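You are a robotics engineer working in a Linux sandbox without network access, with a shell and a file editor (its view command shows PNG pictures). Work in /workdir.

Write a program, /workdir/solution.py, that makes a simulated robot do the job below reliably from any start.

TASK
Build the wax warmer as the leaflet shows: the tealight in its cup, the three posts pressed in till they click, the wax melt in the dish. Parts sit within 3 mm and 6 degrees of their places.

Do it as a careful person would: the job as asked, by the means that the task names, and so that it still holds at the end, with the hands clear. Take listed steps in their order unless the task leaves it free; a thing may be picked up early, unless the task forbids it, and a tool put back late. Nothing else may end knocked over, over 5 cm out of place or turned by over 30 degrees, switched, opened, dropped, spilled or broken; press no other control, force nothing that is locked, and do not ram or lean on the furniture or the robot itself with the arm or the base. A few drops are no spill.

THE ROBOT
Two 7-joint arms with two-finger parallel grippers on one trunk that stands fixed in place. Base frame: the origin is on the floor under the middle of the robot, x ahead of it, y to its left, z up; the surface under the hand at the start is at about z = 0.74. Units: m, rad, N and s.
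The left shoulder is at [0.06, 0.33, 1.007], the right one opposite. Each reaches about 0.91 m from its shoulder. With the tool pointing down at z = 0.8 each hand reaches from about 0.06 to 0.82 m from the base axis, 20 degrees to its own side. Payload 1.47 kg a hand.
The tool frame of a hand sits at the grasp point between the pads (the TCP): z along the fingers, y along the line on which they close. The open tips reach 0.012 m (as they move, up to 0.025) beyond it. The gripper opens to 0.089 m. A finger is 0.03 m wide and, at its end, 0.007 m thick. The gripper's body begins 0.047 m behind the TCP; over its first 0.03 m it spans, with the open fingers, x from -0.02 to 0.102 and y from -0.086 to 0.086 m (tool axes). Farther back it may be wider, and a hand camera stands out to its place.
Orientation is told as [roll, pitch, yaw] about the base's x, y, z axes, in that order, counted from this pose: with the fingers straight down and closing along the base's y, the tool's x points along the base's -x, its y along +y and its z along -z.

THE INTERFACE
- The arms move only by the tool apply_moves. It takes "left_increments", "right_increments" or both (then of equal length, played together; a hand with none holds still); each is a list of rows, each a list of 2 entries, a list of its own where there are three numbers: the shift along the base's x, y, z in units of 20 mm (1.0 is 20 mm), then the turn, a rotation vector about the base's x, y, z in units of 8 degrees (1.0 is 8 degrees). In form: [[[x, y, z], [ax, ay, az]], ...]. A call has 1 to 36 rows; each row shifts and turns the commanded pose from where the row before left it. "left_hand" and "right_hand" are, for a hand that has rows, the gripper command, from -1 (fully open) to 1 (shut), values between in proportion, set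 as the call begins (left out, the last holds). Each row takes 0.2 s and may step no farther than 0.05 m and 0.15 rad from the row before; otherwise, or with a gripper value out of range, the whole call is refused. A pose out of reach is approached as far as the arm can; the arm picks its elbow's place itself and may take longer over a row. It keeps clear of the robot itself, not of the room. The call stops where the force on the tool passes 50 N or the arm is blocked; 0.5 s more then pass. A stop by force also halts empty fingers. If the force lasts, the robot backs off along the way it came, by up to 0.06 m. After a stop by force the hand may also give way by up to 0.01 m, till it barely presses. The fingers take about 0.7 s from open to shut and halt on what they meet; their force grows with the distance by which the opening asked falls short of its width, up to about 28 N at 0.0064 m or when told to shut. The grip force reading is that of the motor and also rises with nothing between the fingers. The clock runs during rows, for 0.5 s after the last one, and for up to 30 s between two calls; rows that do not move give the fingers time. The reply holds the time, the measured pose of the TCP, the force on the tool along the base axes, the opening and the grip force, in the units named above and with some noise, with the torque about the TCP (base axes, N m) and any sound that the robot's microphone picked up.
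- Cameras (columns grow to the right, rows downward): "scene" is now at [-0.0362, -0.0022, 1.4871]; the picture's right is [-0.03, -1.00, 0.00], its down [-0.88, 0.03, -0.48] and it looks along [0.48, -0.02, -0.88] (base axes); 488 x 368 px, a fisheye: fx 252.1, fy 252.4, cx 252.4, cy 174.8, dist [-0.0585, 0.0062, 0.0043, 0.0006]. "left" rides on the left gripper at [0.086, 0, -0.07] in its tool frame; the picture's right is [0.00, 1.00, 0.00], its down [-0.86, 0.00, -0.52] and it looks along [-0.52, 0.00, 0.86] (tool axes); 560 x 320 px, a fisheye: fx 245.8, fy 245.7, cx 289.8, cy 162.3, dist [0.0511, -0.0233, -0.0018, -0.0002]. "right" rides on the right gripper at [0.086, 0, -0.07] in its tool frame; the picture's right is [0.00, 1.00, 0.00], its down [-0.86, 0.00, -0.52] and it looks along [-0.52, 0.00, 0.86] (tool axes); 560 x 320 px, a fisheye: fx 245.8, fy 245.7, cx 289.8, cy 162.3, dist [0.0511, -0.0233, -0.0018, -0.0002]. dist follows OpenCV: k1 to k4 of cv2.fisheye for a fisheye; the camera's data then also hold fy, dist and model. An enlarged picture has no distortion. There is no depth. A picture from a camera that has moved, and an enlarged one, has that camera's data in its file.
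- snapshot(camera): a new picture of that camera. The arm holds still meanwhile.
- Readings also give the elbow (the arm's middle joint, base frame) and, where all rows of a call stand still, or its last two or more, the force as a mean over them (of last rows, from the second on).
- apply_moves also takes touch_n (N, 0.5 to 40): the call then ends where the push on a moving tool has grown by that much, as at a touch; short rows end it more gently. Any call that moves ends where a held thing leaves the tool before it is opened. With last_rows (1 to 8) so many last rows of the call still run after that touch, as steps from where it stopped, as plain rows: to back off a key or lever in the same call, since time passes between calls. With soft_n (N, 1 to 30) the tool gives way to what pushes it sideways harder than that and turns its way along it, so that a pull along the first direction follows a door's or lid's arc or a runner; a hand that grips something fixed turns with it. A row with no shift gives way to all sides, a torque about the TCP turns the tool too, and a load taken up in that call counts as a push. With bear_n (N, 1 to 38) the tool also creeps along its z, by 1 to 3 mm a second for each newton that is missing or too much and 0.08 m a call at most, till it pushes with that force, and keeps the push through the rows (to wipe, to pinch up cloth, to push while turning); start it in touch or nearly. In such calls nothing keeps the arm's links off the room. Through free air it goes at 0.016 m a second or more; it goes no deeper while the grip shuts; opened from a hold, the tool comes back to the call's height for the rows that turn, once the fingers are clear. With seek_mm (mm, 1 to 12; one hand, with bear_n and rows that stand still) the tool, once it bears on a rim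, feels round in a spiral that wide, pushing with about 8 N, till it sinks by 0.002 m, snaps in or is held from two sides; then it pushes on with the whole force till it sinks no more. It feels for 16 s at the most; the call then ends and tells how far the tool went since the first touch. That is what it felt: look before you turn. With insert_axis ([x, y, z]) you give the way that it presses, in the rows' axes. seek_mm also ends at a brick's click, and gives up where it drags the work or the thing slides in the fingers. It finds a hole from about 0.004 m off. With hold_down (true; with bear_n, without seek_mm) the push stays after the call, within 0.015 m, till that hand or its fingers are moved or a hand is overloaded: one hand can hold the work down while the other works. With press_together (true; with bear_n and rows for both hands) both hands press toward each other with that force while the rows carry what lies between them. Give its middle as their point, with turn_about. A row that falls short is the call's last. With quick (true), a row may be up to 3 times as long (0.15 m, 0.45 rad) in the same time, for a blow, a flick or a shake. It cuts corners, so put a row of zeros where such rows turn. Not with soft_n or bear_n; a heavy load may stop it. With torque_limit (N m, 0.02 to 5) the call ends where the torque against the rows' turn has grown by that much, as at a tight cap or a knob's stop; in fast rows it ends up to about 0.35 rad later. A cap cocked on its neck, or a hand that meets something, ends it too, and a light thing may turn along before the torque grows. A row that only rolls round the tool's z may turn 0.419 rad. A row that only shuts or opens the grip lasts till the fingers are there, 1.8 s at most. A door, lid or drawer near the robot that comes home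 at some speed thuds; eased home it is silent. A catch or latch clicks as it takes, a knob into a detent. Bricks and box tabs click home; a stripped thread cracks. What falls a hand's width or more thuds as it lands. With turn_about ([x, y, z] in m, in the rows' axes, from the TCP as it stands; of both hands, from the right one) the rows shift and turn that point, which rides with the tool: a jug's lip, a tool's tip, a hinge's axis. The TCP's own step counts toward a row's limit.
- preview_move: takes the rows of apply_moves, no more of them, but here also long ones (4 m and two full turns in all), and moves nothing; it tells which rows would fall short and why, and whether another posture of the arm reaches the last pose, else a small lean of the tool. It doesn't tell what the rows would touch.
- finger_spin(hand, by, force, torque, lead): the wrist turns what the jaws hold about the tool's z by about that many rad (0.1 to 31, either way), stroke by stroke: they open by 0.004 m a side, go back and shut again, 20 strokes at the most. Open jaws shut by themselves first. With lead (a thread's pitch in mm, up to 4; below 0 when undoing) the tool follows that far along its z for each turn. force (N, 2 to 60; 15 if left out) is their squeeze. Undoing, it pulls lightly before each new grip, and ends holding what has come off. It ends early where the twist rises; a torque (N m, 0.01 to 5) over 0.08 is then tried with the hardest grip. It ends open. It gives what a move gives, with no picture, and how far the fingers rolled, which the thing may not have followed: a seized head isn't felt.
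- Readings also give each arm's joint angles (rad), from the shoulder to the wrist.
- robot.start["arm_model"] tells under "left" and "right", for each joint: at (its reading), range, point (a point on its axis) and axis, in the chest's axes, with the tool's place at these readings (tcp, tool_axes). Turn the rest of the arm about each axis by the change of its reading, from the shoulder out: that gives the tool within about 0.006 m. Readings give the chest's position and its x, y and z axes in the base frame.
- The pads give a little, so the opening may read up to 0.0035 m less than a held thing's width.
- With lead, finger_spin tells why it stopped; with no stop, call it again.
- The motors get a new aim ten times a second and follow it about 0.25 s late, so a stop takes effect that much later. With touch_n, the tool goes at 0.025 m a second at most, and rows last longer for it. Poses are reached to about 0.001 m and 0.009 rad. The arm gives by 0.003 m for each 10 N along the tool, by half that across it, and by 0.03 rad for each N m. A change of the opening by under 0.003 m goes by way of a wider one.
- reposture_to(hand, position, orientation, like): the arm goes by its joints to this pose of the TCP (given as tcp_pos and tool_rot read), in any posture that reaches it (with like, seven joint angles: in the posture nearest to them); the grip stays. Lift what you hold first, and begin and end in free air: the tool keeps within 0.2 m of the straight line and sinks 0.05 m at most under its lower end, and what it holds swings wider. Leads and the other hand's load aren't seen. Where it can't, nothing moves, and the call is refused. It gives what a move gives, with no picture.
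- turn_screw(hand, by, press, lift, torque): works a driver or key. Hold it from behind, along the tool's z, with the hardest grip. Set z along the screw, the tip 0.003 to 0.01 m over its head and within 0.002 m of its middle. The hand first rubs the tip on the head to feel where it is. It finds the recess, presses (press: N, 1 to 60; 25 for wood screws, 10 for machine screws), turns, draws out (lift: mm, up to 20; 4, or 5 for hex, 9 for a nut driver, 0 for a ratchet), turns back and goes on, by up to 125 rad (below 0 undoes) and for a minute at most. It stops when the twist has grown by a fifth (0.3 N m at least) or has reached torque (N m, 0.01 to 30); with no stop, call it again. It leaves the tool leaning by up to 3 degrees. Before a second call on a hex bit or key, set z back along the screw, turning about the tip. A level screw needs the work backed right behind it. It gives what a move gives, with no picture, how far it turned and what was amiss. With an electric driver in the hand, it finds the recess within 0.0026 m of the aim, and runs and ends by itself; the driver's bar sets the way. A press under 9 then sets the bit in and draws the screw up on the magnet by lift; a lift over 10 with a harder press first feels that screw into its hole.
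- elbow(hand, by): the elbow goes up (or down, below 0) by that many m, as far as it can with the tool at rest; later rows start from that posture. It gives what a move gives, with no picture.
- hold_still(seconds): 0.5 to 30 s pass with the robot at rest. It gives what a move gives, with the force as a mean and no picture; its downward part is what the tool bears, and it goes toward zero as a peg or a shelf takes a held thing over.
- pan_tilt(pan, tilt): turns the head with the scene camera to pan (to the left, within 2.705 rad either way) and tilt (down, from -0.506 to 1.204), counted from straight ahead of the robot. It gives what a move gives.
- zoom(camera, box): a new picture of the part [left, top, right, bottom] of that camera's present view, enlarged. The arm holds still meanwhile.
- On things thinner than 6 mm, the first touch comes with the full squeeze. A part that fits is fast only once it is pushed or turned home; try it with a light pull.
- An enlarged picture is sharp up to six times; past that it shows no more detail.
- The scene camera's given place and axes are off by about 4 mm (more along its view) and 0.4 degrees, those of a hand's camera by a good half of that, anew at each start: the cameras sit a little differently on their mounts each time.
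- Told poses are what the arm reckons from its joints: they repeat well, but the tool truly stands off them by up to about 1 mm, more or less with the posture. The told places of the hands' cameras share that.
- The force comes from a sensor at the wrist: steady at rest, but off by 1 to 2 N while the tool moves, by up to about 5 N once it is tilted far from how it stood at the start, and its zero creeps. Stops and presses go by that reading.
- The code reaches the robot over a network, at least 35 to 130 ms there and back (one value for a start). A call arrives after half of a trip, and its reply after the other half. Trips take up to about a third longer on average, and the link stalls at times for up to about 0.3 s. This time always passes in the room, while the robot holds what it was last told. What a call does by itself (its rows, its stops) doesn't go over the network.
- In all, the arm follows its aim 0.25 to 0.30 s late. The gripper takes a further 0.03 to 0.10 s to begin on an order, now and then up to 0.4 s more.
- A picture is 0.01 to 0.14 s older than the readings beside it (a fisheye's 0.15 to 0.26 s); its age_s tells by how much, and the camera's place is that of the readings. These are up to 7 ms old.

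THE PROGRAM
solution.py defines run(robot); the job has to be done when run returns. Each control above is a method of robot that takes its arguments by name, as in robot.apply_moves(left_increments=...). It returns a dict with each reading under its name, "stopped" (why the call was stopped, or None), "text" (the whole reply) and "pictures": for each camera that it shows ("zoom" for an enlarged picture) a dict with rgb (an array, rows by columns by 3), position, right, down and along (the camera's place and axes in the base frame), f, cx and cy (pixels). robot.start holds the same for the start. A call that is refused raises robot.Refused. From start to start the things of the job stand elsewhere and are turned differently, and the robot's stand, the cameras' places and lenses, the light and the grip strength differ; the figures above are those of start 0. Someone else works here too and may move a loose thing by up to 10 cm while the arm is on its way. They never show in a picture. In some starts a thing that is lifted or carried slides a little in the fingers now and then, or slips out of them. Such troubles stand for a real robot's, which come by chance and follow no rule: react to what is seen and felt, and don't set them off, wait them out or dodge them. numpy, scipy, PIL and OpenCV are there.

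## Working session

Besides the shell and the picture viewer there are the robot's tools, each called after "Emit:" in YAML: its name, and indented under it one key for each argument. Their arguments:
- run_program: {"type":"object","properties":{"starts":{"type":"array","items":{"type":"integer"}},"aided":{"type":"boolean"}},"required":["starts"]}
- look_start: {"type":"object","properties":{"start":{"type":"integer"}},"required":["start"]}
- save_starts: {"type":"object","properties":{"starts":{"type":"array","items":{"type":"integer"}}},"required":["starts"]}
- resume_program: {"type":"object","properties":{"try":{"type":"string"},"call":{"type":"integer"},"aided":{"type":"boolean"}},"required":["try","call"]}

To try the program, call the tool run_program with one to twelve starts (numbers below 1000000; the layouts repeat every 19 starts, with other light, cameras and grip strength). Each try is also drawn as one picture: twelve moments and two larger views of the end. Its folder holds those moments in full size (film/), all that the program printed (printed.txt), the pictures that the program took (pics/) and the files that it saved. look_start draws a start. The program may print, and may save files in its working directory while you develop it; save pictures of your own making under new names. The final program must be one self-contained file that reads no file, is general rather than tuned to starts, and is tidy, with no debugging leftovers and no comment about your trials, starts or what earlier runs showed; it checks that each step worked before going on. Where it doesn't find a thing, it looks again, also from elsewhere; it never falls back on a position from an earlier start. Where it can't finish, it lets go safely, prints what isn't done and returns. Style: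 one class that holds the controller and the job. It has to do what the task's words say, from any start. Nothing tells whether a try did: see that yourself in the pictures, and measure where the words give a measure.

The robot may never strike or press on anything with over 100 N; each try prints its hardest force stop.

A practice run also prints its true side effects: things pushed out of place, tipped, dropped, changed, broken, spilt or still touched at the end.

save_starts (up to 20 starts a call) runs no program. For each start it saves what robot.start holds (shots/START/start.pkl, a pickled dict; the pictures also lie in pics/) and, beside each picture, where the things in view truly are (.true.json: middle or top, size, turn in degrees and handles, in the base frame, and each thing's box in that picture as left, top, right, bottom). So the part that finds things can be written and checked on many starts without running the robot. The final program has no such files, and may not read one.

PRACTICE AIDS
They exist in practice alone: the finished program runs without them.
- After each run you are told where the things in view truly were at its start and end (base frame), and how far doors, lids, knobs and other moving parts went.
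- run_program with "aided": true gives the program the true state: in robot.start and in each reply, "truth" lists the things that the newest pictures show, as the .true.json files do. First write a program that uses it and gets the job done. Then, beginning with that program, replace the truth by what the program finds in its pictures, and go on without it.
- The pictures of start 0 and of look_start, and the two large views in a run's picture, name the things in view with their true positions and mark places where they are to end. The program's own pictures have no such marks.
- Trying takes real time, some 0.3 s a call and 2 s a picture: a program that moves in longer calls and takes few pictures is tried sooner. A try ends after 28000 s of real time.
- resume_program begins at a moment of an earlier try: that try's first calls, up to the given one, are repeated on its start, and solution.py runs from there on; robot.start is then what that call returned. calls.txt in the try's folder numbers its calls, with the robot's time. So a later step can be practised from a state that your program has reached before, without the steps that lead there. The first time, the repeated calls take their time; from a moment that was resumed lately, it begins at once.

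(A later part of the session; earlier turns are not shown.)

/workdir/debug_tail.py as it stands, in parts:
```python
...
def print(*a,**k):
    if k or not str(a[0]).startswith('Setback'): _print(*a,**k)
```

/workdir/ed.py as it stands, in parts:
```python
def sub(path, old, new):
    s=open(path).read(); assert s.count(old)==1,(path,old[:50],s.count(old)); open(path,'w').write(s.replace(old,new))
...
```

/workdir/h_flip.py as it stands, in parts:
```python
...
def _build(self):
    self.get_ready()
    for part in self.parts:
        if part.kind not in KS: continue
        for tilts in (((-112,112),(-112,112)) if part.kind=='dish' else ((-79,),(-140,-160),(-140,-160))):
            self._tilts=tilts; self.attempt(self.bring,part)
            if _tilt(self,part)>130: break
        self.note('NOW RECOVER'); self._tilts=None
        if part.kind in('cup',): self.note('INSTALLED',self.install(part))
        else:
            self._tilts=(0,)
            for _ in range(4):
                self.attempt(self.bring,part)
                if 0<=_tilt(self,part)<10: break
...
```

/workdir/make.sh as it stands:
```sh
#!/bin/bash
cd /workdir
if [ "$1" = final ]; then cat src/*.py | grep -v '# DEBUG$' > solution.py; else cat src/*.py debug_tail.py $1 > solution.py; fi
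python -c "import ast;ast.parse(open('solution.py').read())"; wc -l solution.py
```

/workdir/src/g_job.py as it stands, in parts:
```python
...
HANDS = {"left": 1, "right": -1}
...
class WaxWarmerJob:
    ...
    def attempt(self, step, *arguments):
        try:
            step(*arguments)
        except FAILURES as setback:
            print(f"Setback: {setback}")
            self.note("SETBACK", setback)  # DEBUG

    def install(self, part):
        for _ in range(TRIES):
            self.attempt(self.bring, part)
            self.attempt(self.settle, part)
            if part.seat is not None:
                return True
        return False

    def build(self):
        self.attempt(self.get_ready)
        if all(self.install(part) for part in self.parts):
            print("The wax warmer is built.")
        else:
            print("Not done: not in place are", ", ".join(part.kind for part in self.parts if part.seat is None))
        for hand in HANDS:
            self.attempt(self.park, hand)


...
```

View /workdir/pics/m.png

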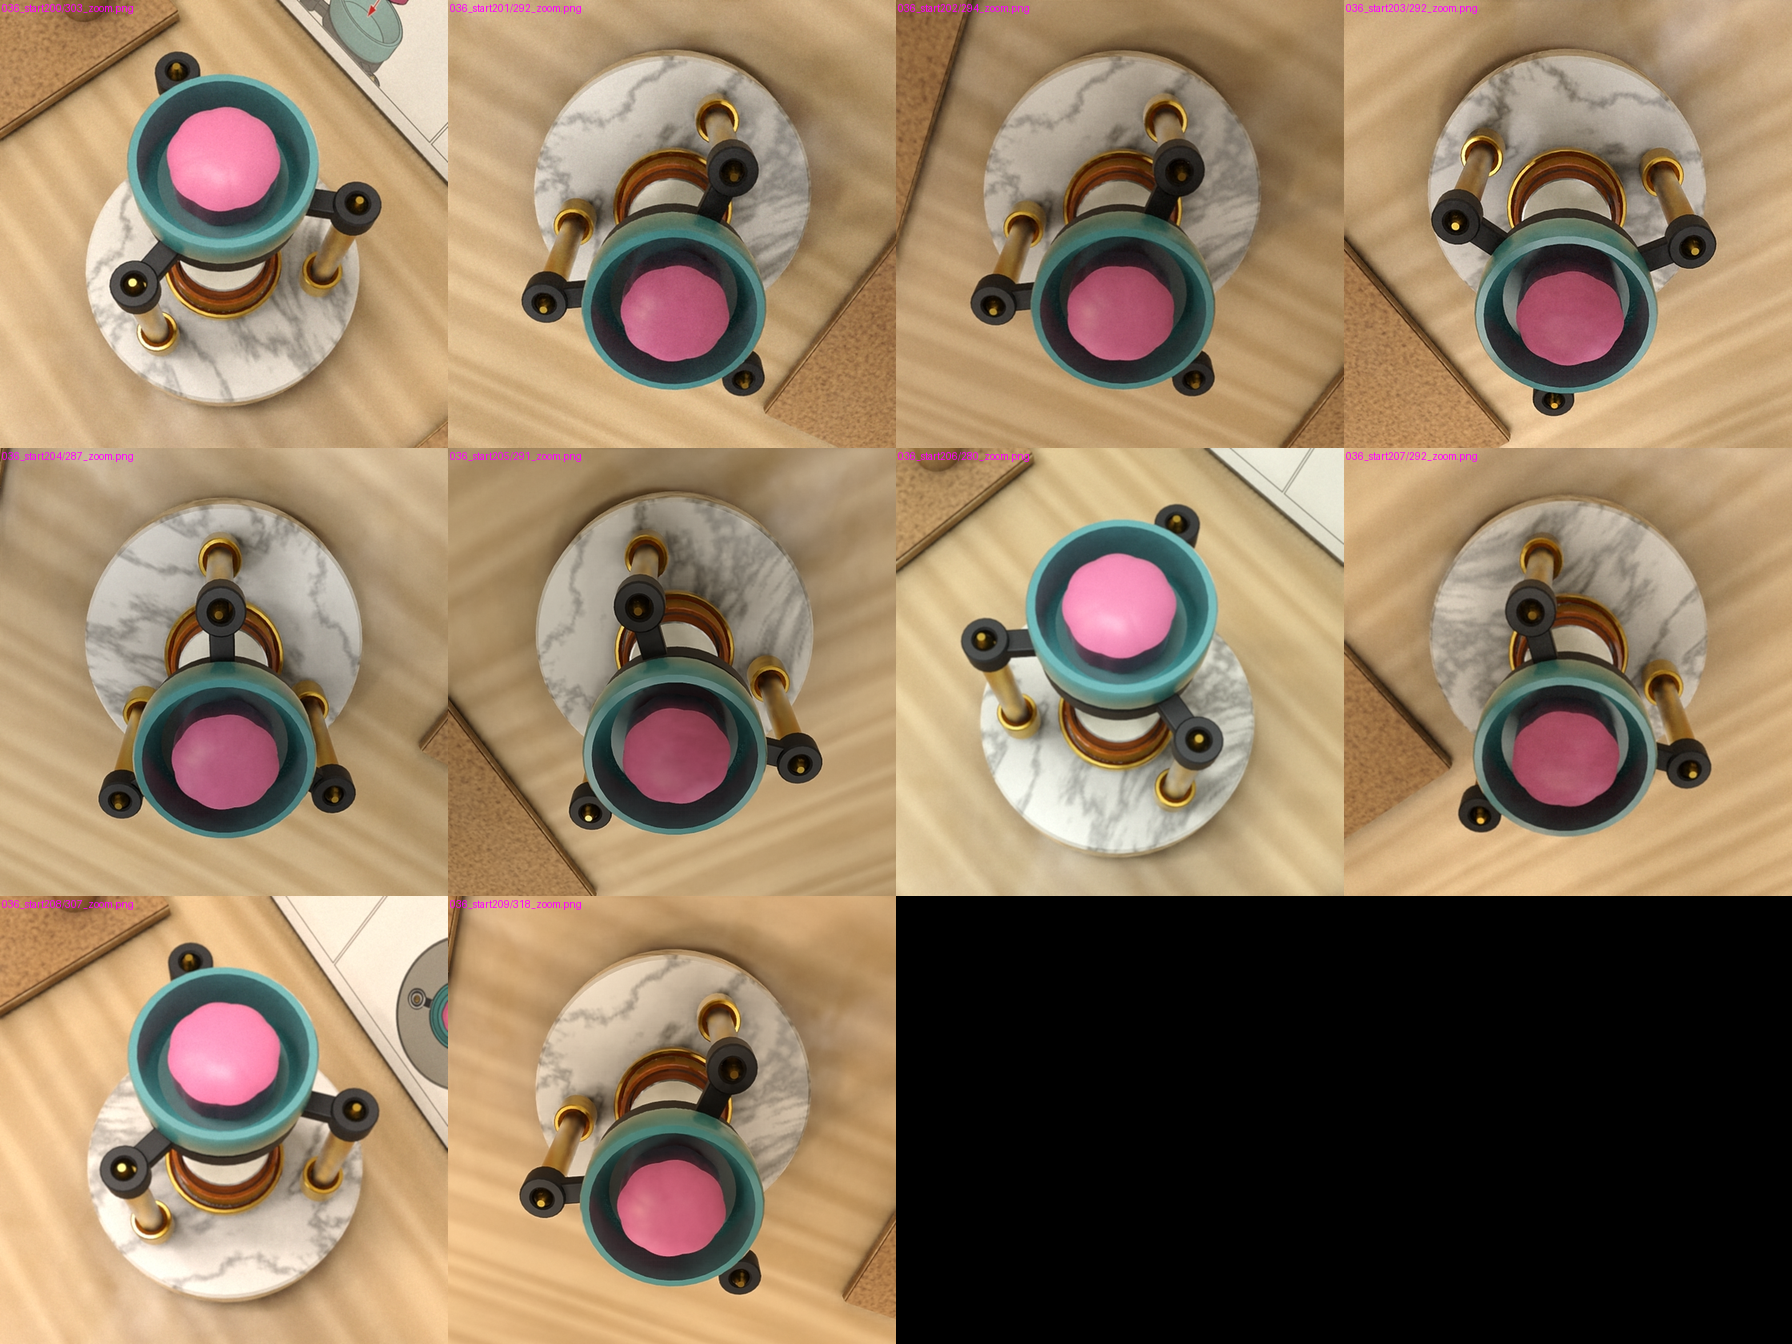

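```bash
cd /workdir && cat ed.py && python - <<'P'
from ed import *
sub(G,'''        if all(self.install(part) for part in self.parts):
            print("The wax warmer is built.")
        else:
            print("Not done: not in place are", ", ".join(part.kind for part in self.parts if part.seat is None))
        for hand in HANDS:
            self.attempt(self.park, hand)
''','''        for part in self.parts:
            if not self.install(part):
                break
        for hand in HANDS:
            self.attempt(self.park, hand)
        self.report()
''')
sub(G,'''    def build(self):
''','''    def report(self):
        undone = [f"a {part.kind} isn't in place" for part in self.parts if part.seat is None]
        undone += ["a post gave no click" for part in self.parts
                   if part.kind == "post" and part.seat is not None and not part.pressed]
        print("Not done: " + "; ".join(undone) if undone else "The wax warmer is built and all three posts clicked.")

    def build(self):
''')
P
./make.sh; cat debug_tail.py | head -120
```

```text
def sub(path, old, new):
    s=open(path).read(); assert s.count(old)==1,(path,old[:50],s.count(old)); open(path,'w').write(s.replace(old,new))
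def block(path, start, end, new):
    s=open(path).read(); i=s.index(start); j=s.index(end,i+1) if end else len(s); open(path,'w').write(s[:i]+new+s[j:])
A,B,C,D,E,F,G=['/workdir/src/'+n+'.py' for n in 'a_geom b_shapes c_cam d_fit e_find f_arm g_job'.split()]
1589 solution.py


# ---- DEBUG
import time as _time, traceback as _tb
_NAMES={'warmer base':'base','amber candle cup':'cup','white tealight':'tealight','three-armed ring':'ring','melt dish':'dish','flower wax melt':'melt','brass post':'post'}
_L=open('log.txt','w'); _T0=_time.time(); _N=[0,0]
np.set_printoptions(precision=3,suppress=True,linewidth=200)
def _note(self,*a,part=None,view=None,shape=None):
    a=[round(x,2) if isinstance(x,float) and abs(x)>0.1 else x for x in a]
    if part is not None and part.frame is not None:
        f=part.frame; c=transform(f,middle_of(part.kind))
        T=[t for t in (self.readings.get('truth') or []) if _NAMES.get(t['name'])==part.kind]
        if T:
            t=min(T,key=lambda t:np.linalg.norm(c-t['centre']))
            if part.kind=='ring': c=min((transform(f@yawed(y),(0.011,0,0.005)) for y in(0,120,240)),key=lambda p:np.linalg.norm(p-t['centre']))
            a+=['| err',np.round((c-t['centre'])*1000,1),'tilt',round(angle(f[:3,2],UP),1),t['tilt']]
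            per={'base':120,'ring':120,'melt':45}.get(part.kind)
            if per: a+=['yaw',round((np.degrees(np.arctan2(f[1,0],f[0,0]))-t['yaw']-90+per/2)%per-per/2,1)]
        else: a+=['| at',c,round(angle(f[:3,2],UP),1)]
        if view is not None:
            im=np.clip(view.rgb,0,255).astype(np.uint8)
            for p in seen_edges(shape or SHAPES[part.kind],f,view)[1]: cv2.circle(im,tuple(int(v) for v in np.round(p*16)),16,(0,255,0),-1,cv2.LINE_AA,4)
            _N[0]+=1; cv2.imwrite(f'v{_N[0]:03d}_{a[0]}.jpg',im[...,::-1]); a.append(f'v{_N[0]:03d}')
    print(f'{_time.time()-_T0:.0f}s c{_N[1]}',*a,file=_L,flush=True)
WaxWarmerJob.note=_note
_call=WaxWarmerJob.call
def _c(self,control,**k):
    _N[1]+=1
    r=_call(self,control,**k)
    if r.get('heard'): self.note('heard',r['heard'])
    return r
WaxWarmerJob.call=_c
import pickle as _pk
def _keep(self,name,**k):
    def pack(v):
        if isinstance(v,Record) and hasattr(v,'rgb'):
            d={a:b for a,b in vars(v).items() if a!='screens'}; d['rgb']=cv2.imencode('.png',np.uint8(np.round(v.rgb)))[1]; return d
        return v
    d={a:pack(b) for a,b in k.items()}
    d['parts']=[(p.kind,p.frame,p.seat) for p in (self.base,*self.parts)]
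    d['readings']={a:b for a,b in self.readings.items() if a!='pictures'}; d['bias']=self.bias
    _pk.dump(d,open(f'k{_N[1]:03d}_{name}.pkl','wb'))
WaxWarmerJob.keep=_keep
_LASTT={}
_call2=WaxWarmerJob.call
def _c2(self,control,**k):
    r=_call2(self,control,**k)
    T=r.get('truth') or []
    if r.get('pictures'):
        for n in {t['name'] for t in T}: _LASTT[n]=[t for t in T if t['name']==n]
    return r
WaxWarmerJob.call=_c2
def _verdict(self):
    if not _LASTT: return
    self.call('snapshot',camera='scene')
    b=np.array(_LASTT['warmer base'][0]['centre']); out=[]; ok=True
    for n,k in _NAMES.items():
        for t in _LASTT.get(n,[]) if k!='base' else []:
            d=(np.array(t['centre'])-b)*1000; r=np.hypot(*d[:2])-{'post':44,'ring':11}.get(k,0)
            z=(t['centre'][2]-dict(cup=.7735,tealight=.782,post=.812,ring=.849,dish=.859,melt=.867)[k])*1000
            out.append(f"{k[:2]} {r:.1f},{z:.0f},{t['tilt']}"); ok&=np.hypot(r,z)<3 and t['tilt']<6
    self.note('VERDICT','OK' if ok else 'FAIL',' '.join(out),'t',self.readings['time'])
def run(robot):
    J=WaxWarmerJob(robot)
    try: J.build(); _verdict(J)
    except Exception: J.note('CRASH',_tb.format_exc())
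_print=print
def print(*a,**k):
    if k or not str(a[0]).startswith('Setback'): _print(*a,**k)
```

Emit:
run_program:
  starts: [210,211,212,213,214,215,216,217,218,219,220,221]
  aided: true

```text
start 210: the program ran to its end; ended at 640 s after 309 calls; force stops 0; side effects: none; picture: runs/037_start210/film.png
truly, at the start (base frame, m): warmer base middle [0.563, -0.018, 0.76], turned 57.0 degrees; amber candle cup middle [0.597, -0.157, 0.756], turned -135.0 degrees; white tealight middle [0.72, -0.347, 0.757], turned 46.0 degrees; three-armed ring middle [0.574, 0.192, 0.754], turned -61.0 degrees; melt dish middle [0.422, -0.228, 0.752], turned -124.0 degrees; flower wax melt middle [0.577, -0.324, 0.758], turned -24.0 degrees; brass post middle [0.687, 0.265, 0.794], turned 90.0 degrees; brass post middle [0.687, 0.205, 0.794], turned 90.0 degrees; brass post middle [0.687, 0.145, 0.794], turned 90.0 degrees; post board middle [0.625, 0.205, 0.754], turned -90.0 degrees; dish board middle [0.625, -0.235, 0.744], turned -90.0 degrees
truly, at the end (base frame, m): warmer base middle [0.563, -0.018, 0.76], turned 57.0 degrees; amber candle cup middle [0.563, -0.018, 0.773], turned -107.0 degrees; white tealight middle [0.563, -0.018, 0.782], turned 121.0 degrees; three-armed ring middle [0.573, -0.013, 0.849], turned -63.0 degrees; melt dish middle [0.564, -0.018, 0.859], turned -114.0 degrees; flower wax melt middle [0.563, -0.018, 0.867], turned -3.0 degrees; brass post middle [0.602, 0.002, 0.812], turned 57.0 degrees; brass post middle [0.526, 0.006, 0.812], turned 72.0 degrees; brass post middle [0.56, -0.062, 0.812], turned -64.0 degrees; teal t-shirt middle [0.623, 0.534, 0.79], its own corners (two of the hem, then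 the upper outer ends) [[0.722, 0.491, 0.746], [0.69, 0.51, 0.745], [0.72, 0.574, 0.775], [0.72, 0.559, 0.748]], the middle of its top edge [0.564, 0.556, 0.822], 12% lying open; washing basket middle [0.62, 0.54, 0.782], turned -90.0 degrees; folded teal t-shirt middle [0.679, -0.579, 0.769], turned -89.0 degrees; dish board middle [0.625, -0.235, 0.744], turned -90.0 degrees; folded teal t-shirt middle [0.696, -0.574, 0.749], turned -91.0 degrees; post board middle [0.625, 0.205, 0.754], turned -90.0 degrees
The wax warmer is built and all three posts clicked.

start 211: the program ran to its end; ended at 477 s after 257 calls; force stops 0; side effects: none; picture: runs/037_start211/film.png
truly, at the start (base frame, m): warmer base middle [0.662, 0.005, 0.76], turned 89.0 degrees; amber candle cup middle [0.616, -0.121, 0.756], turned -177.0 degrees; white tealight middle [0.675, -0.265, 0.761], turned -147.0 degrees; three-armed ring middle [0.507, 0.049, 0.745], turned 94.0 degrees; melt dish middle [0.893, -0.201, 0.752], turned 34.0 degrees; flower wax melt middle [0.502, -0.273, 0.755], turned -65.0 degrees; brass post middle [0.687, 0.315, 0.794], turned 90.0 degrees; brass post middle [0.687, 0.255, 0.794], turned 90.0 degrees; brass post middle [0.687, 0.195, 0.794], turned 90.0 degrees; dish board middle [0.599, -0.207, 0.744], turned -75.0 degrees; post board middle [0.625, 0.255, 0.754], turned -90.0 degrees
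truly, at the end (base frame, m): warmer base middle [0.662, 0.005, 0.76], turned 89.0 degrees; amber candle cup middle [0.662, 0.005, 0.773], turned -178.0 degrees; white tealight middle [0.662, 0.006, 0.782], turned -133.0 degrees; three-armed ring middle [0.651, 0.005, 0.849], turned 89.0 degrees; melt dish middle [0.662, 0.005, 0.859], turned 63.0 degrees; flower wax melt middle [0.662, 0.006, 0.867], turned -107.0 degrees; brass post middle [0.684, 0.043, 0.812], turned 59.0 degrees; brass post middle [0.683, -0.033, 0.812], turned 74.0 degrees; brass post middle [0.618, 0.006, 0.812], turned 74.0 degrees; teal t-shirt middle [0.623, 0.584, 0.79], its own corners (two of the hem, then the upper outer ends) [[0.722, 0.541, 0.746], [0.69, 0.56, 0.745], [0.72, 0.624, 0.775], [0.72, 0.609, 0.748]], the middle of its top edge [0.564, 0.606, 0.822], 12% lying open; folded teal t-shirt middle [0.679, -0.529, 0.769], turned -89.0 degrees; washing basket middle [0.62, 0.59, 0.782], turned -90.0 degrees; folded teal t-shirt middle [0.696, -0.524, 0.749], turned -91.0 degrees; post board middle [0.625, 0.255, 0.754], turned -90.0 degrees; dish board middle [0.599, -0.207, 0.744], turned -75.0 degrees
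The wax warmer is built and all three posts clicked.

start 212: the program ran to its end; ended at 512 s after 276 calls; force stops 0; side effects: none; picture: runs/037_start212/film.png
truly, at the start (base frame, m): warmer base middle [0.621, 0.005, 0.76], turned -98.0 degrees; amber candle cup middle [0.464, -0.068, 0.747], turned -118.0 degrees; white tealight middle [0.603, -0.116, 0.752], turned -108.0 degrees; three-armed ring middle [0.517, 0.185, 0.752], turned 32.0 degrees; melt dish middle [0.704, -0.319, 0.761], turned -57.0 degrees; flower wax melt middle [0.684, -0.233, 0.758], turned -168.0 degrees; brass post middle [0.687, 0.265, 0.794], turned 90.0 degrees; brass post middle [0.687, 0.205, 0.794], turned 90.0 degrees; brass post middle [0.687, 0.145, 0.794], turned 90.0 degrees; dish board middle [0.64, -0.246, 0.744], turned -92.0 degrees; teal t-shirt middle [0.623, 0.534, 0.79], its own corners (two of the hem, then the upper outer ends) [[0.722, 0.491, 0.746], [0.69, 0.51, 0.745], [0.72, 0.574, 0.775], [0.72, 0.559, 0.748]], the middle of its top edge [0.564, 0.556, 0.822], 12% lying open; washing basket middle [0.62, 0.54, 0.782], turned -90.0 degrees
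truly, at the end (base frame, m): warmer base middle [0.621, 0.005, 0.76], turned -99.0 degrees; amber candle cup middle [0.621, 0.006, 0.773], turned -110.0 degrees; white tealight middle [0.621, 0.006, 0.782], turned -71.0 degrees; three-armed ring middle [0.615, -0.004, 0.849], turned 141.0 degrees; melt dish middle [0.622, 0.005, 0.859], turned -20.0 degrees; flower wax melt middle [0.622, 0.004, 0.867], turned -143.0 degrees; brass post middle [0.594, -0.029, 0.812], turned 51.0 degrees; brass post middle [0.665, -0.001, 0.812], turned 66.0 degrees; brass post middle [0.605, 0.046, 0.812], turned 82.0 degrees; teal t-shirt middle [0.623, 0.534, 0.79], its own corners (two of the hem, then the upper outer ends) [[0.722, 0.491, 0.746], [0.69, 0.51, 0.745], [0.72, 0.574, 0.775], [0.72, 0.559, 0.748]], the middle of its top edge [0.564, 0.556, 0.822], 12% lying open; washing basket middle [0.62, 0.54, 0.782], turned -90.0 degrees; folded teal t-shirt middle [0.679, -0.579, 0.769], turned -89.0 degrees; dish board middle [0.64, -0.246, 0.744], turned -92.0 degrees; folded teal t-shirt middle [0.696, -0.574, 0.749], turned -91.0 degrees; post board middle [0.625, 0.205, 0.754], turned -90.0 degrees
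The wax warmer is built and all three posts clicked.

start 213: the program ran to its end; ended at 428 s after 192 calls; force stops 0; side effects: none; picture: runs/037_start213/film.png
truly, at the start (base frame, m): warmer base middle [0.742, -0.137, 0.76], turned 1.0 degrees; amber candle cup middle [0.559, -0.314, 0.753], turned -81.0 degrees; white tealight middle [0.527, -0.15, 0.752], turned 159.0 degrees; three-armed ring middle [0.591, 0.017, 0.754], turned -17.0 degrees; melt dish middle [0.568, -0.45, 0.753], turned -105.0 degrees; flower wax melt middle [0.683, -0.457, 0.749], turned 67.0 degrees; brass post middle [0.737, 0.165, 0.794], turned 90.0 degrees; brass post middle [0.737, 0.105, 0.794], turned 90.0 degrees; brass post middle [0.737, 0.045, 0.794], turned 90.0 degrees; dish board middle [0.675, -0.335, 0.744], turned -90.0 degrees; wax warmer leaflet middle [0.945, -0.152, 0.873], turned -85.0 degrees
truly, at the end (base frame, m): warmer base middle [0.742, -0.137, 0.76], turned 1.0 degrees; amber candle cup middle [0.742, -0.136, 0.773], turned -6.0 degrees; white tealight middle [0.743, -0.137, 0.782], turned 140.0 degrees; three-armed ring middle [0.591, 0.017, 0.754], turned -17.0 degrees; melt dish middle [0.568, -0.45, 0.753], turned -105.0 degrees; flower wax melt middle [0.683, -0.457, 0.749], turned 67.0 degrees; brass post middle [0.737, 0.165, 0.794], turned 90.0 degrees; brass post middle [0.816, -0.043, 0.745], turned 32.0 degrees; brass post middle [0.737, 0.045, 0.794], turned 90.0 degrees; teal t-shirt middle [0.673, 0.434, 0.79], its own corners (two of the hem, then the upper outer ends) [[0.772, 0.391, 0.746], [0.74, 0.41, 0.745], [0.77, 0.474, 0.775], [0.77, 0.459, 0.748]], the middle of its top edge [0.615,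 0.456, 0.822], 12% lying open; washing basket middle [0.67, 0.44, 0.782], turned -90.0 degrees; dish board middle [0.675, -0.335, 0.744], turned -90.0 degrees
Not done: a post isn't in place; a post isn't in place; a post isn't in place; a ring isn't in place; a dish isn't in place; a melt isn't in place

start 214: the program ran to its end; ended at 494 s after 268 calls; force stops 0; side effects: none; picture: runs/037_start214/film.png
truly, at the start (base frame, m): warmer base middle [0.456, 0.028, 0.76], turned -24.0 degrees; amber candle cup middle [0.458, -0.278, 0.753], turned -63.0 degrees; white tealight middle [0.556, -0.214, 0.761], turned -161.0 degrees; three-armed ring middle [0.489, 0.255, 0.754], turned -17.0 degrees; melt dish middle [0.642, -0.21, 0.761], turned -100.0 degrees; flower wax melt middle [0.627, 0.037, 0.749], turned 15.0 degrees; brass post middle [0.637, 0.315, 0.794], turned 90.0 degrees; brass post middle [0.637, 0.255, 0.794], turned 90.0 degrees; brass post middle [0.637, 0.195, 0.794], turned 90.0 degrees; dish board middle [0.57, -0.197, 0.744], turned -88.0 degrees; teal t-shirt middle [0.573, 0.584, 0.79], its own corners (two of the hem, then the upper outer ends) [[0.672, 0.541, 0.746], [0.64, 0.56, 0.745], [0.67, 0.624, 0.775], [0.67, 0.609, 0.748]], the middle of its top edge [0.514, 0.606, 0.822], 12% lying open; washing basket middle [0.57, 0.59, 0.782], turned -90.0 degrees; wax warmer leaflet middle [0.803, -0.038, 0.873], turned -94.0 degrees; folded teal t-shirt middle [0.629, -0.529, 0.769], turned -89.0 degrees; folded teal t-shirt middle [0.646, -0.524, 0.749], turned -91.0 degrees
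truly, at the end (base frame, m): warmer base middle [0.456, 0.028, 0.76], turned -23.0 degrees; amber candle cup middle [0.456, 0.028, 0.773], turned -25.0 degrees; white tealight middle [0.457, 0.028, 0.782], turned -139.0 degrees; three-armed ring middle [0.461, 0.038, 0.849], turned -24.0 degrees; melt dish middle [0.457, 0.028, 0.859], turned -34.0 degrees; flower wax melt middle [0.457, 0.028, 0.867], turned 7.0 degrees; brass post middle [0.482, -0.007, 0.812], turned 39.0 degrees; brass post middle [0.473, 0.068, 0.812], turned 52.0 degrees; brass post middle [0.412, 0.023, 0.812], turned 67.0 degrees; teal t-shirt middle [0.573, 0.584, 0.79], its own corners (two of the hem, then the upper outer ends) [[0.672, 0.541, 0.746], [0.64, 0.56, 0.745], [0.67, 0.624, 0.775], [0.67, 0.609, 0.748]], the middle of its top edge [0.514, 0.606, 0.822], 12% lying open; folded teal t-shirt middle [0.629, -0.529, 0.769], turned -89.0 degrees; washing basket middle [0.57, 0.59, 0.782], turned -90.0 degrees; folded teal t-shirt middle [0.646, -0.524, 0.749], turned -91.0 degrees; post board middle [0.575, 0.255, 0.754], turned -90.0 degrees; dish board middle [0.57, -0.197, 0.744], turned -88.0 degrees
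The wax warmer is built and all three posts clicked.

start 215: the program ran to its end; ended at 459 s after 253 calls; force stops 0; side effects: none; picture: runs/037_start215/film.png
truly, at the start (base frame, m): warmer base middle [0.582, -0.036, 0.76], turned 106.0 degrees; amber candle cup middle [0.711, -0.236, 0.756], turned 138.0 degrees; white tealight middle [0.642, -0.397, 0.757], turned 90.0 degrees; three-armed ring middle [0.614, 0.192, 0.754], turned 174.0 degrees; melt dish middle [0.557, -0.181, 0.758], turned 135.0 degrees; flower wax melt middle [0.418, -0.191, 0.749], turned 78.0 degrees; brass post middle [0.687, 0.215, 0.794], turned 90.0 degrees; brass post middle [0.687, 0.155, 0.794], turned 90.0 degrees; brass post middle [0.687, 0.095, 0.794], turned 90.0 degrees; dish board middle [0.625, -0.285, 0.744], turned -90.0 degrees; teal t-shirt middle [0.623, 0.484, 0.79], its own corners (two of the hem, then the upper outer ends) [[0.722, 0.441, 0.746], [0.69, 0.46, 0.745], [0.72, 0.524, 0.775], [0.72, 0.509, 0.748]], the middle of its top edge [0.565, 0.506, 0.822], 12% lying open; washing basket middle [0.62, 0.49, 0.782], turned -90.0 degrees
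truly, at the end (base frame, m): warmer base middle [0.582, -0.036, 0.76], turned 106.0 degrees; amber candle cup middle [0.582, -0.036, 0.773], turned 123.0 degrees; white tealight middle [0.583, -0.036, 0.782], turned 154.0 degrees; three-armed ring middle [0.571, -0.039, 0.849], turned 106.0 degrees; melt dish middle [0.583, -0.036, 0.859], turned 149.0 degrees; flower wax melt middle [0.581, -0.037, 0.867], turned 91.0 degrees; brass post middle [0.593, 0.007, 0.812], turned 76.0 degrees; brass post middle [0.614, -0.067, 0.812], turned 61.0 degrees; brass post middle [0.54, -0.048, 0.812], turned 76.0 degrees; teal t-shirt middle [0.623, 0.484, 0.79], its own corners (two of the hem, then the upper outer ends) [[0.722, 0.441, 0.746], [0.69, 0.46, 0.745], [0.72, 0.524, 0.775], [0.72, 0.509, 0.748]], the middle of its top edge [0.565, 0.506, 0.822], 12% lying open; washing basket middle [0.62, 0.49, 0.782], turned -90.0 degrees; dish board middle [0.625, -0.285, 0.744], turned -90.0 degrees; folded teal t-shirt middle [0.679, -0.629, 0.769], turned -89.0 degrees; folded teal t-shirt middle [0.696, -0.624, 0.749], turned -91.0 degrees; post board middle [0.625, 0.155, 0.754], turned -90.0 degrees
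The wax warmer is built and all three posts clicked.

start 216: the program ran to its end; ended at 457 s after 255 calls; force stops 0; side effects: none; picture: runs/037_start216/film.png
truly, at the start (base frame, m): warmer base middle [0.572, 0.077, 0.76], turned -97.0 degrees; amber candle cup middle [0.557, -0.094, 0.756], turned -76.0 degrees; white tealight middle [0.528, -0.224, 0.761], turned 46.0 degrees; three-armed ring middle [0.385, 0.19, 0.745], turned 77.0 degrees; melt dish middle [0.396, -0.051, 0.752], turned 149.0 degrees; flower wax melt middle [0.439, -0.132, 0.749], turned 44.0 degrees; brass post middle [0.637, 0.365, 0.794], turned 90.0 degrees; brass post middle [0.637, 0.305, 0.794], turned 90.0 degrees; brass post middle [0.637, 0.245, 0.794], turned 90.0 degrees; dish board middle [0.575, -0.135, 0.744], turned -90.0 degrees; post board middle [0.575, 0.305, 0.754], turned -90.0 degrees
truly, at the end (base frame, m): warmer base middle [0.572, 0.077, 0.76], turned -96.0 degrees; amber candle cup middle [0.572, 0.077, 0.773], turned -67.0 degrees; white tealight middle [0.572, 0.078, 0.782], turned 72.0 degrees; three-armed ring middle [0.568, 0.087, 0.849], turned 23.0 degrees; melt dish middle [0.572, 0.076, 0.859], turned 173.0 degrees; flower wax melt middle [0.573, 0.077, 0.867], turned 53.0 degrees; brass post middle [0.546, 0.042, 0.812], turned 54.0 degrees; brass post middle [0.615, 0.072, 0.812], turned 68.0 degrees; brass post middle [0.554, 0.117, 0.812], turned 84.0 degrees; folded teal t-shirt middle [0.629, -0.479, 0.769], turned -89.0 degrees; folded teal t-shirt middle [0.646, -0.474, 0.749], turned -91.0 degrees; post board middle [0.575, 0.305, 0.754], turned -90.0 degrees; teal t-shirt middle [0.573, 0.634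, 0.79], its own corners (two of the hem, then the upper outer ends) [[0.673, 0.591, 0.746], [0.64, 0.609, 0.745], [0.67, 0.674, 0.775], [0.67, 0.659, 0.748]], the middle of its top edge [0.515, 0.656, 0.822], 12% lying open; washing basket middle [0.57, 0.64, 0.782], turned -90.0 degrees; dish board middle [0.575, -0.135, 0.744], turned -90.0 degrees
The wax warmer is built and all three posts clicked.

start 217: the program ran to its end; ended at 495 s after 257 calls; force stops 0; side effects: none; picture: runs/037_start217/film.png
truly, at the start (base frame, m): warmer base middle [0.461, 0.006, 0.76], turned -10.0 degrees; amber candle cup middle [0.643, -0.287, 0.756], turned -172.0 degrees; white tealight middle [0.557, -0.354, 0.761], turned -125.0 degrees; three-armed ring middle [0.499, 0.219, 0.75], turned 62.0 degrees; melt dish middle [0.727, -0.337, 0.761], turned -46.0 degrees; flower wax melt middle [0.67, -0.09, 0.749], turned -131.0 degrees; brass post middle [0.687, 0.265, 0.794], turned 90.0 degrees; brass post middle [0.687, 0.205, 0.794], turned 90.0 degrees; brass post middle [0.687, 0.145, 0.794], turned 90.0 degrees; dish board middle [0.626, -0.279, 0.744], turned -88.0 degrees; teal t-shirt middle [0.623, 0.534, 0.79], its own corners (two of the hem, then the upper outer ends) [[0.722, 0.491, 0.746], [0.69, 0.51, 0.745], [0.72, 0.574, 0.775], [0.72, 0.559, 0.748]], the middle of its top edge [0.564, 0.556, 0.822], 12% lying open; washing basket middle [0.62, 0.54, 0.782], turned -90.0 degrees
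truly, at the end (base frame, m): warmer base middle [0.461, 0.005, 0.76], turned -10.0 degrees; amber candle cup middle [0.46, 0.006, 0.773], turned -136.0 degrees; white tealight middle [0.461, 0.005, 0.782], turned -89.0 degrees; three-armed ring middle [0.463, 0.016, 0.849], turned -10.0 degrees; melt dish middle [0.462, 0.006, 0.859], turned -11.0 degrees; flower wax melt middle [0.461, 0.006, 0.867], turned -115.0 degrees; brass post middle [0.494, -0.023, 0.812], turned 50.0 degrees; brass post middle [0.468, 0.049, 0.812], turned 65.0 degrees; brass post middle [0.419, -0.01, 0.812], turned 65.0 degrees; teal t-shirt middle [0.623, 0.534, 0.79], its own corners (two of the hem, then the upper outer ends) [[0.722, 0.491, 0.746], [0.69, 0.51, 0.745], [0.72, 0.574, 0.775], [0.72, 0.559, 0.748]], the middle of its top edge [0.564, 0.556, 0.822], 12% lying open; washing basket middle [0.62, 0.54, 0.782], turned -90.0 degrees; dish board middle [0.626, -0.279, 0.744], turned -88.0 degrees; folded teal t-shirt middle [0.679, -0.579, 0.769], turned -89.0 degrees; folded teal t-shirt middle [0.696, -0.574, 0.749], turned -91.0 degrees; post board middle [0.625, 0.205, 0.754], turned -90.0 degrees
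The wax warmer is built and all three posts clicked.

start 218: the program ran to its end; ended at 514 s after 266 calls; force stops 0; side effects: none; picture: runs/037_start218/film.png
truly, at the start (base frame, m): warmer base middle [0.656, -0.048, 0.76], turned -106.0 degrees; amber candle cup middle [0.732, -0.296, 0.756], turned -178.0 degrees; white tealight middle [0.739, -0.378, 0.759], turned -54.0 degrees; three-armed ring middle [0.508, 0.102, 0.75], turned -108.0 degrees; melt dish middle [0.527, -0.161, 0.752], turned -107.0 degrees; flower wax melt middle [0.468, -0.372, 0.749], turned 40.0 degrees; brass post middle [0.687, 0.215, 0.794], turned 90.0 degrees; brass post middle [0.687, 0.155, 0.794], turned 90.0 degrees; brass post middle [0.687, 0.095, 0.794], turned 90.0 degrees; teal t-shirt middle [0.623, 0.484, 0.79], its own corners (two of the hem, then the upper outer ends) [[0.722, 0.441, 0.746], [0.69, 0.46, 0.745], [0.72, 0.524, 0.775], [0.72, 0.509, 0.748]], the middle of its top edge [0.565, 0.506, 0.822], 12% lying open; washing basket middle [0.62, 0.49, 0.782], turned -90.0 degrees; dish board middle [0.628, -0.29, 0.744], turned -89.0 degrees
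truly, at the end (base frame, m): warmer base middle [0.656, -0.048, 0.76], turned -106.0 degrees; amber candle cup middle [0.656, -0.048, 0.773], turned -164.0 degrees; white tealight middle [0.656, -0.048, 0.782], turned 4.0 degrees; three-armed ring middle [0.654, -0.038, 0.849], turned 14.0 degrees; melt dish middle [0.657, -0.048, 0.859], turned -107.0 degrees; flower wax melt middle [0.657, -0.048, 0.867], turned 74.0 degrees; brass post middle [0.645, -0.006, 0.812], turned 75.0 degrees; brass post middle [0.699, -0.06, 0.812], turned 74.0 degrees; brass post middle [0.625, -0.079, 0.812], turned 60.0 degrees; teal t-shirt middle [0.623, 0.484, 0.79], its own corners (two of the hem, then the upper outer ends) [[0.722, 0.441, 0.746], [0.69, 0.46, 0.745], [0.72, 0.524, 0.775], [0.72, 0.509, 0.748]], the middle of its top edge [0.565, 0.506, 0.822], 12% lying open; washing basket middle [0.62, 0.49, 0.782], turned -90.0 degrees; dish board middle [0.628, -0.29, 0.744], turned -89.0 degrees; folded teal t-shirt middle [0.679, -0.629, 0.769], turned -89.0 degrees; folded teal t-shirt middle [0.696, -0.624, 0.749], turned -91.0 degrees; post board middle [0.625, 0.155, 0.754], turned -90.0 degrees
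The wax warmer is built and all three posts clicked.

start 219: the program ran to its end; ended at 476 s after 254 calls; force stops 0; side effects: none; picture: runs/037_start219/film.png
truly, at the start (base frame, m): warmer base middle [0.702, -0.071, 0.76], turned -17.0 degrees; amber candle cup middle [0.523, -0.046, 0.747], turned -129.0 degrees; white tealight middle [0.629, -0.302, 0.761], turned 71.0 degrees; three-armed ring middle [0.593, 0.167, 0.754], turned 178.0 degrees; melt dish middle [0.761, -0.362, 0.761], turned -80.0 degrees; flower wax melt middle [0.673, -0.417, 0.749], turned -88.0 degrees; brass post middle [0.737, 0.215, 0.794], turned 90.0 degrees; brass post middle [0.737, 0.155, 0.794], turned 90.0 degrees; brass post middle [0.737, 0.095, 0.794], turned 90.0 degrees; teal t-shirt middle [0.673, 0.484, 0.79], its own corners (two of the hem, then the upper outer ends) [[0.772, 0.441, 0.746], [0.74, 0.46, 0.745], [0.77, 0.524, 0.775], [0.77, 0.509, 0.748]], the middle of its top edge [0.615, 0.506, 0.822], 12% lying open; washing basket middle [0.67, 0.49, 0.782], turned -90.0 degrees; dish board middle [0.675, -0.285, 0.744], turned -90.0 degrees
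truly, at the end (base frame, m): warmer base middle [0.702, -0.071, 0.76], turned -17.0 degrees; amber candle cup middle [0.702, -0.07, 0.773], turned -116.0 degrees; white tealight middle [0.702, -0.071, 0.782], turned 100.0 degrees; three-armed ring middle [0.691, -0.073, 0.849], turned 103.0 degrees; melt dish middle [0.702, -0.071, 0.859], turned -52.0 degrees; flower wax melt middle [0.702, -0.071, 0.867], turned -47.0 degrees; brass post middle [0.715, -0.029, 0.812], turned 73.0 degrees; brass post middle [0.732, -0.103, 0.812], turned 73.0 degrees; brass post middle [0.659, -0.081, 0.812], turned 73.0 degrees; teal t-shirt middle [0.673, 0.484, 0.79], its own corners (two of the hem, then the upper outer ends) [[0.772, 0.441, 0.746], [0.74, 0.46, 0.745], [0.77, 0.524, 0.775], [0.77, 0.509, 0.748]], the middle of its top edge [0.615, 0.506, 0.822], 12% lying open; washing basket middle [0.67, 0.49, 0.782], turned -90.0 degrees; dish board middle [0.675, -0.285, 0.744], turned -90.0 degrees; folded teal t-shirt middle [0.729, -0.629, 0.769], turned -89.0 degrees
The wax warmer is built and all three posts clicked.

start 220: the program ran to its end; ended at 456 s after 253 calls; force stops 0; side effects: none; picture: runs/037_start220/film.png
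truly, at the start (base frame, m): warmer base middle [0.615, -0.03, 0.76], turned -85.0 degrees; amber candle cup middle [0.729, -0.114, 0.747], turned 13.0 degrees; white tealight middle [0.641, -0.169, 0.761], turned -31.0 degrees; three-armed ring middle [0.485, -0.057, 0.745], turned -94.0 degrees; melt dish middle [0.667, -0.242, 0.761], turned 10.0 degrees; flower wax melt middle [0.591, -0.367, 0.749], turned -20.0 degrees; brass post middle [0.687, 0.265, 0.794], turned 90.0 degrees; brass post middle [0.687, 0.205, 0.794], turned 90.0 degrees; brass post middle [0.687, 0.145, 0.794], turned 90.0 degrees; teal t-shirt middle [0.623, 0.534, 0.79], its own corners (two of the hem, then the upper outer ends) [[0.722, 0.491, 0.746], [0.69, 0.51, 0.745], [0.72, 0.574, 0.775], [0.72, 0.559, 0.748]], the middle of its top edge [0.564, 0.556, 0.822], 12% lying open; washing basket middle [0.62, 0.54, 0.782], turned -90.0 degrees; dish board middle [0.625, -0.235, 0.744], turned -90.0 degrees
truly, at the end (base frame, m): warmer base middle [0.615, -0.03, 0.76], turned -86.0 degrees; amber candle cup middle [0.615, -0.029, 0.773], turned 18.0 degrees; white tealight middle [0.616, -0.029, 0.782], turned -12.0 degrees; three-armed ring middle [0.627, -0.029, 0.849], turned -86.0 degrees; melt dish middle [0.616, -0.03, 0.859], turned 29.0 degrees; flower wax melt middle [0.616, -0.03, 0.867], turned 19.0 degrees; brass post middle [0.596, -0.069, 0.812], turned 50.0 degrees; brass post middle [0.659, -0.026, 0.812], turned 64.0 degrees; brass post middle [0.59, 0.007, 0.812], turned 79.0 degrees; teal t-shirt middle [0.623, 0.534, 0.79], its own corners (two of the hem, then the upper outer ends) [[0.722, 0.491, 0.746], [0.69, 0.51, 0.745], [0.72, 0.574, 0.775], [0.72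, 0.559, 0.748]], the middle of its top edge [0.564, 0.556, 0.822], 12% lying open; washing basket middle [0.62, 0.54, 0.782], turned -90.0 degrees; folded teal t-shirt middle [0.679, -0.579, 0.769], turned -89.0 degrees; dish board middle [0.625, -0.235, 0.744], turned -90.0 degrees; folded teal t-shirt middle [0.696, -0.574, 0.749], turned -91.0 degrees; post board middle [0.625, 0.205, 0.754], turned -90.0 degrees
The wax warmer is built and all three posts clicked.

start 221: the program ran to its end; ended at 458 s after 251 calls; force stops 0; side effects: none; picture: runs/037_start221/film.png
truly, at the start (base frame, m): warmer base middle [0.581, -0.082, 0.76], turned -88.0 degrees; amber candle cup middle [0.55, -0.236, 0.755], turned -34.0 degrees; white tealight middle [0.63, -0.461, 0.752], turned 118.0 degrees; three-armed ring middle [0.404, -0.071, 0.745], turned 31.0 degrees; melt dish middle [0.504, -0.321, 0.761], turned -6.0 degrees; flower wax melt middle [0.388, -0.216, 0.749], turned -96.0 degrees; brass post middle [0.637, 0.165, 0.794], turned 90.0 degrees; brass post middle [0.637, 0.105, 0.794], turned 90.0 degrees; brass post middle [0.637, 0.045, 0.794], turned 90.0 degrees; dish board middle [0.575, -0.335, 0.744], turned -90.0 degrees; post board middle [0.575, 0.105, 0.754], turned -90.0 degrees; teal t-shirt middle [0.573, 0.434, 0.79], its own corners (two of the hem, then the upper outer ends) [[0.672, 0.391, 0.746], [0.64, 0.41, 0.745], [0.67, 0.474, 0.775], [0.67, 0.459, 0.748]], the middle of its top edge [0.515, 0.456, 0.822], 12% lying open; wax warmer leaflet middle [0.827, -0.054, 0.873], turned -90.0 degrees; folded teal t-shirt middle [0.629, -0.679, 0.769], turned -89.0 degrees; washing basket middle [0.57, 0.44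, 0.782], turned -90.0 degrees; folded teal t-shirt middle [0.646, -0.674, 0.749], turned -91.0 degrees
truly, at the end (base frame, m): warmer base middle [0.581, -0.082, 0.76], turned -88.0 degrees; amber candle cup middle [0.581, -0.082, 0.773], turned -21.0 degrees; white tealight middle [0.582, -0.082, 0.782], turned -136.0 degrees; three-armed ring middle [0.576, -0.072, 0.849], turned 32.0 degrees; melt dish middle [0.583, -0.082, 0.859], turned 27.0 degrees; flower wax melt middle [0.581, -0.081, 0.867], turned -88.0 degrees; brass post middle [0.558, -0.045, 0.812], turned 62.0 degrees; brass post middle [0.561, -0.121, 0.812], turned 77.0 degrees; brass post middle [0.625, -0.08, 0.812], turned 77.0 degrees; teal t-shirt middle [0.573, 0.434, 0.79], its own corners (two of the hem, then the upper outer ends) [[0.672, 0.391, 0.746], [0.64, 0.41, 0.745], [0.67, 0.474, 0.775], [0.67, 0.459, 0.748]], the middle of its top edge [0.515, 0.456, 0.822], 12% lying open; washing basket middle [0.57, 0.44, 0.782], turned -90.0 degrees; dish board middle [0.575, -0.335, 0.744], turned -90.0 degrees; folded teal t-shirt middle [0.629, -0.679, 0.769], turned -89.0 degrees; folded teal t-shirt middle [0.646, -0.674, 0.749], turned -91.0 degrees
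The wax warmer is built and all three posts clicked.
```

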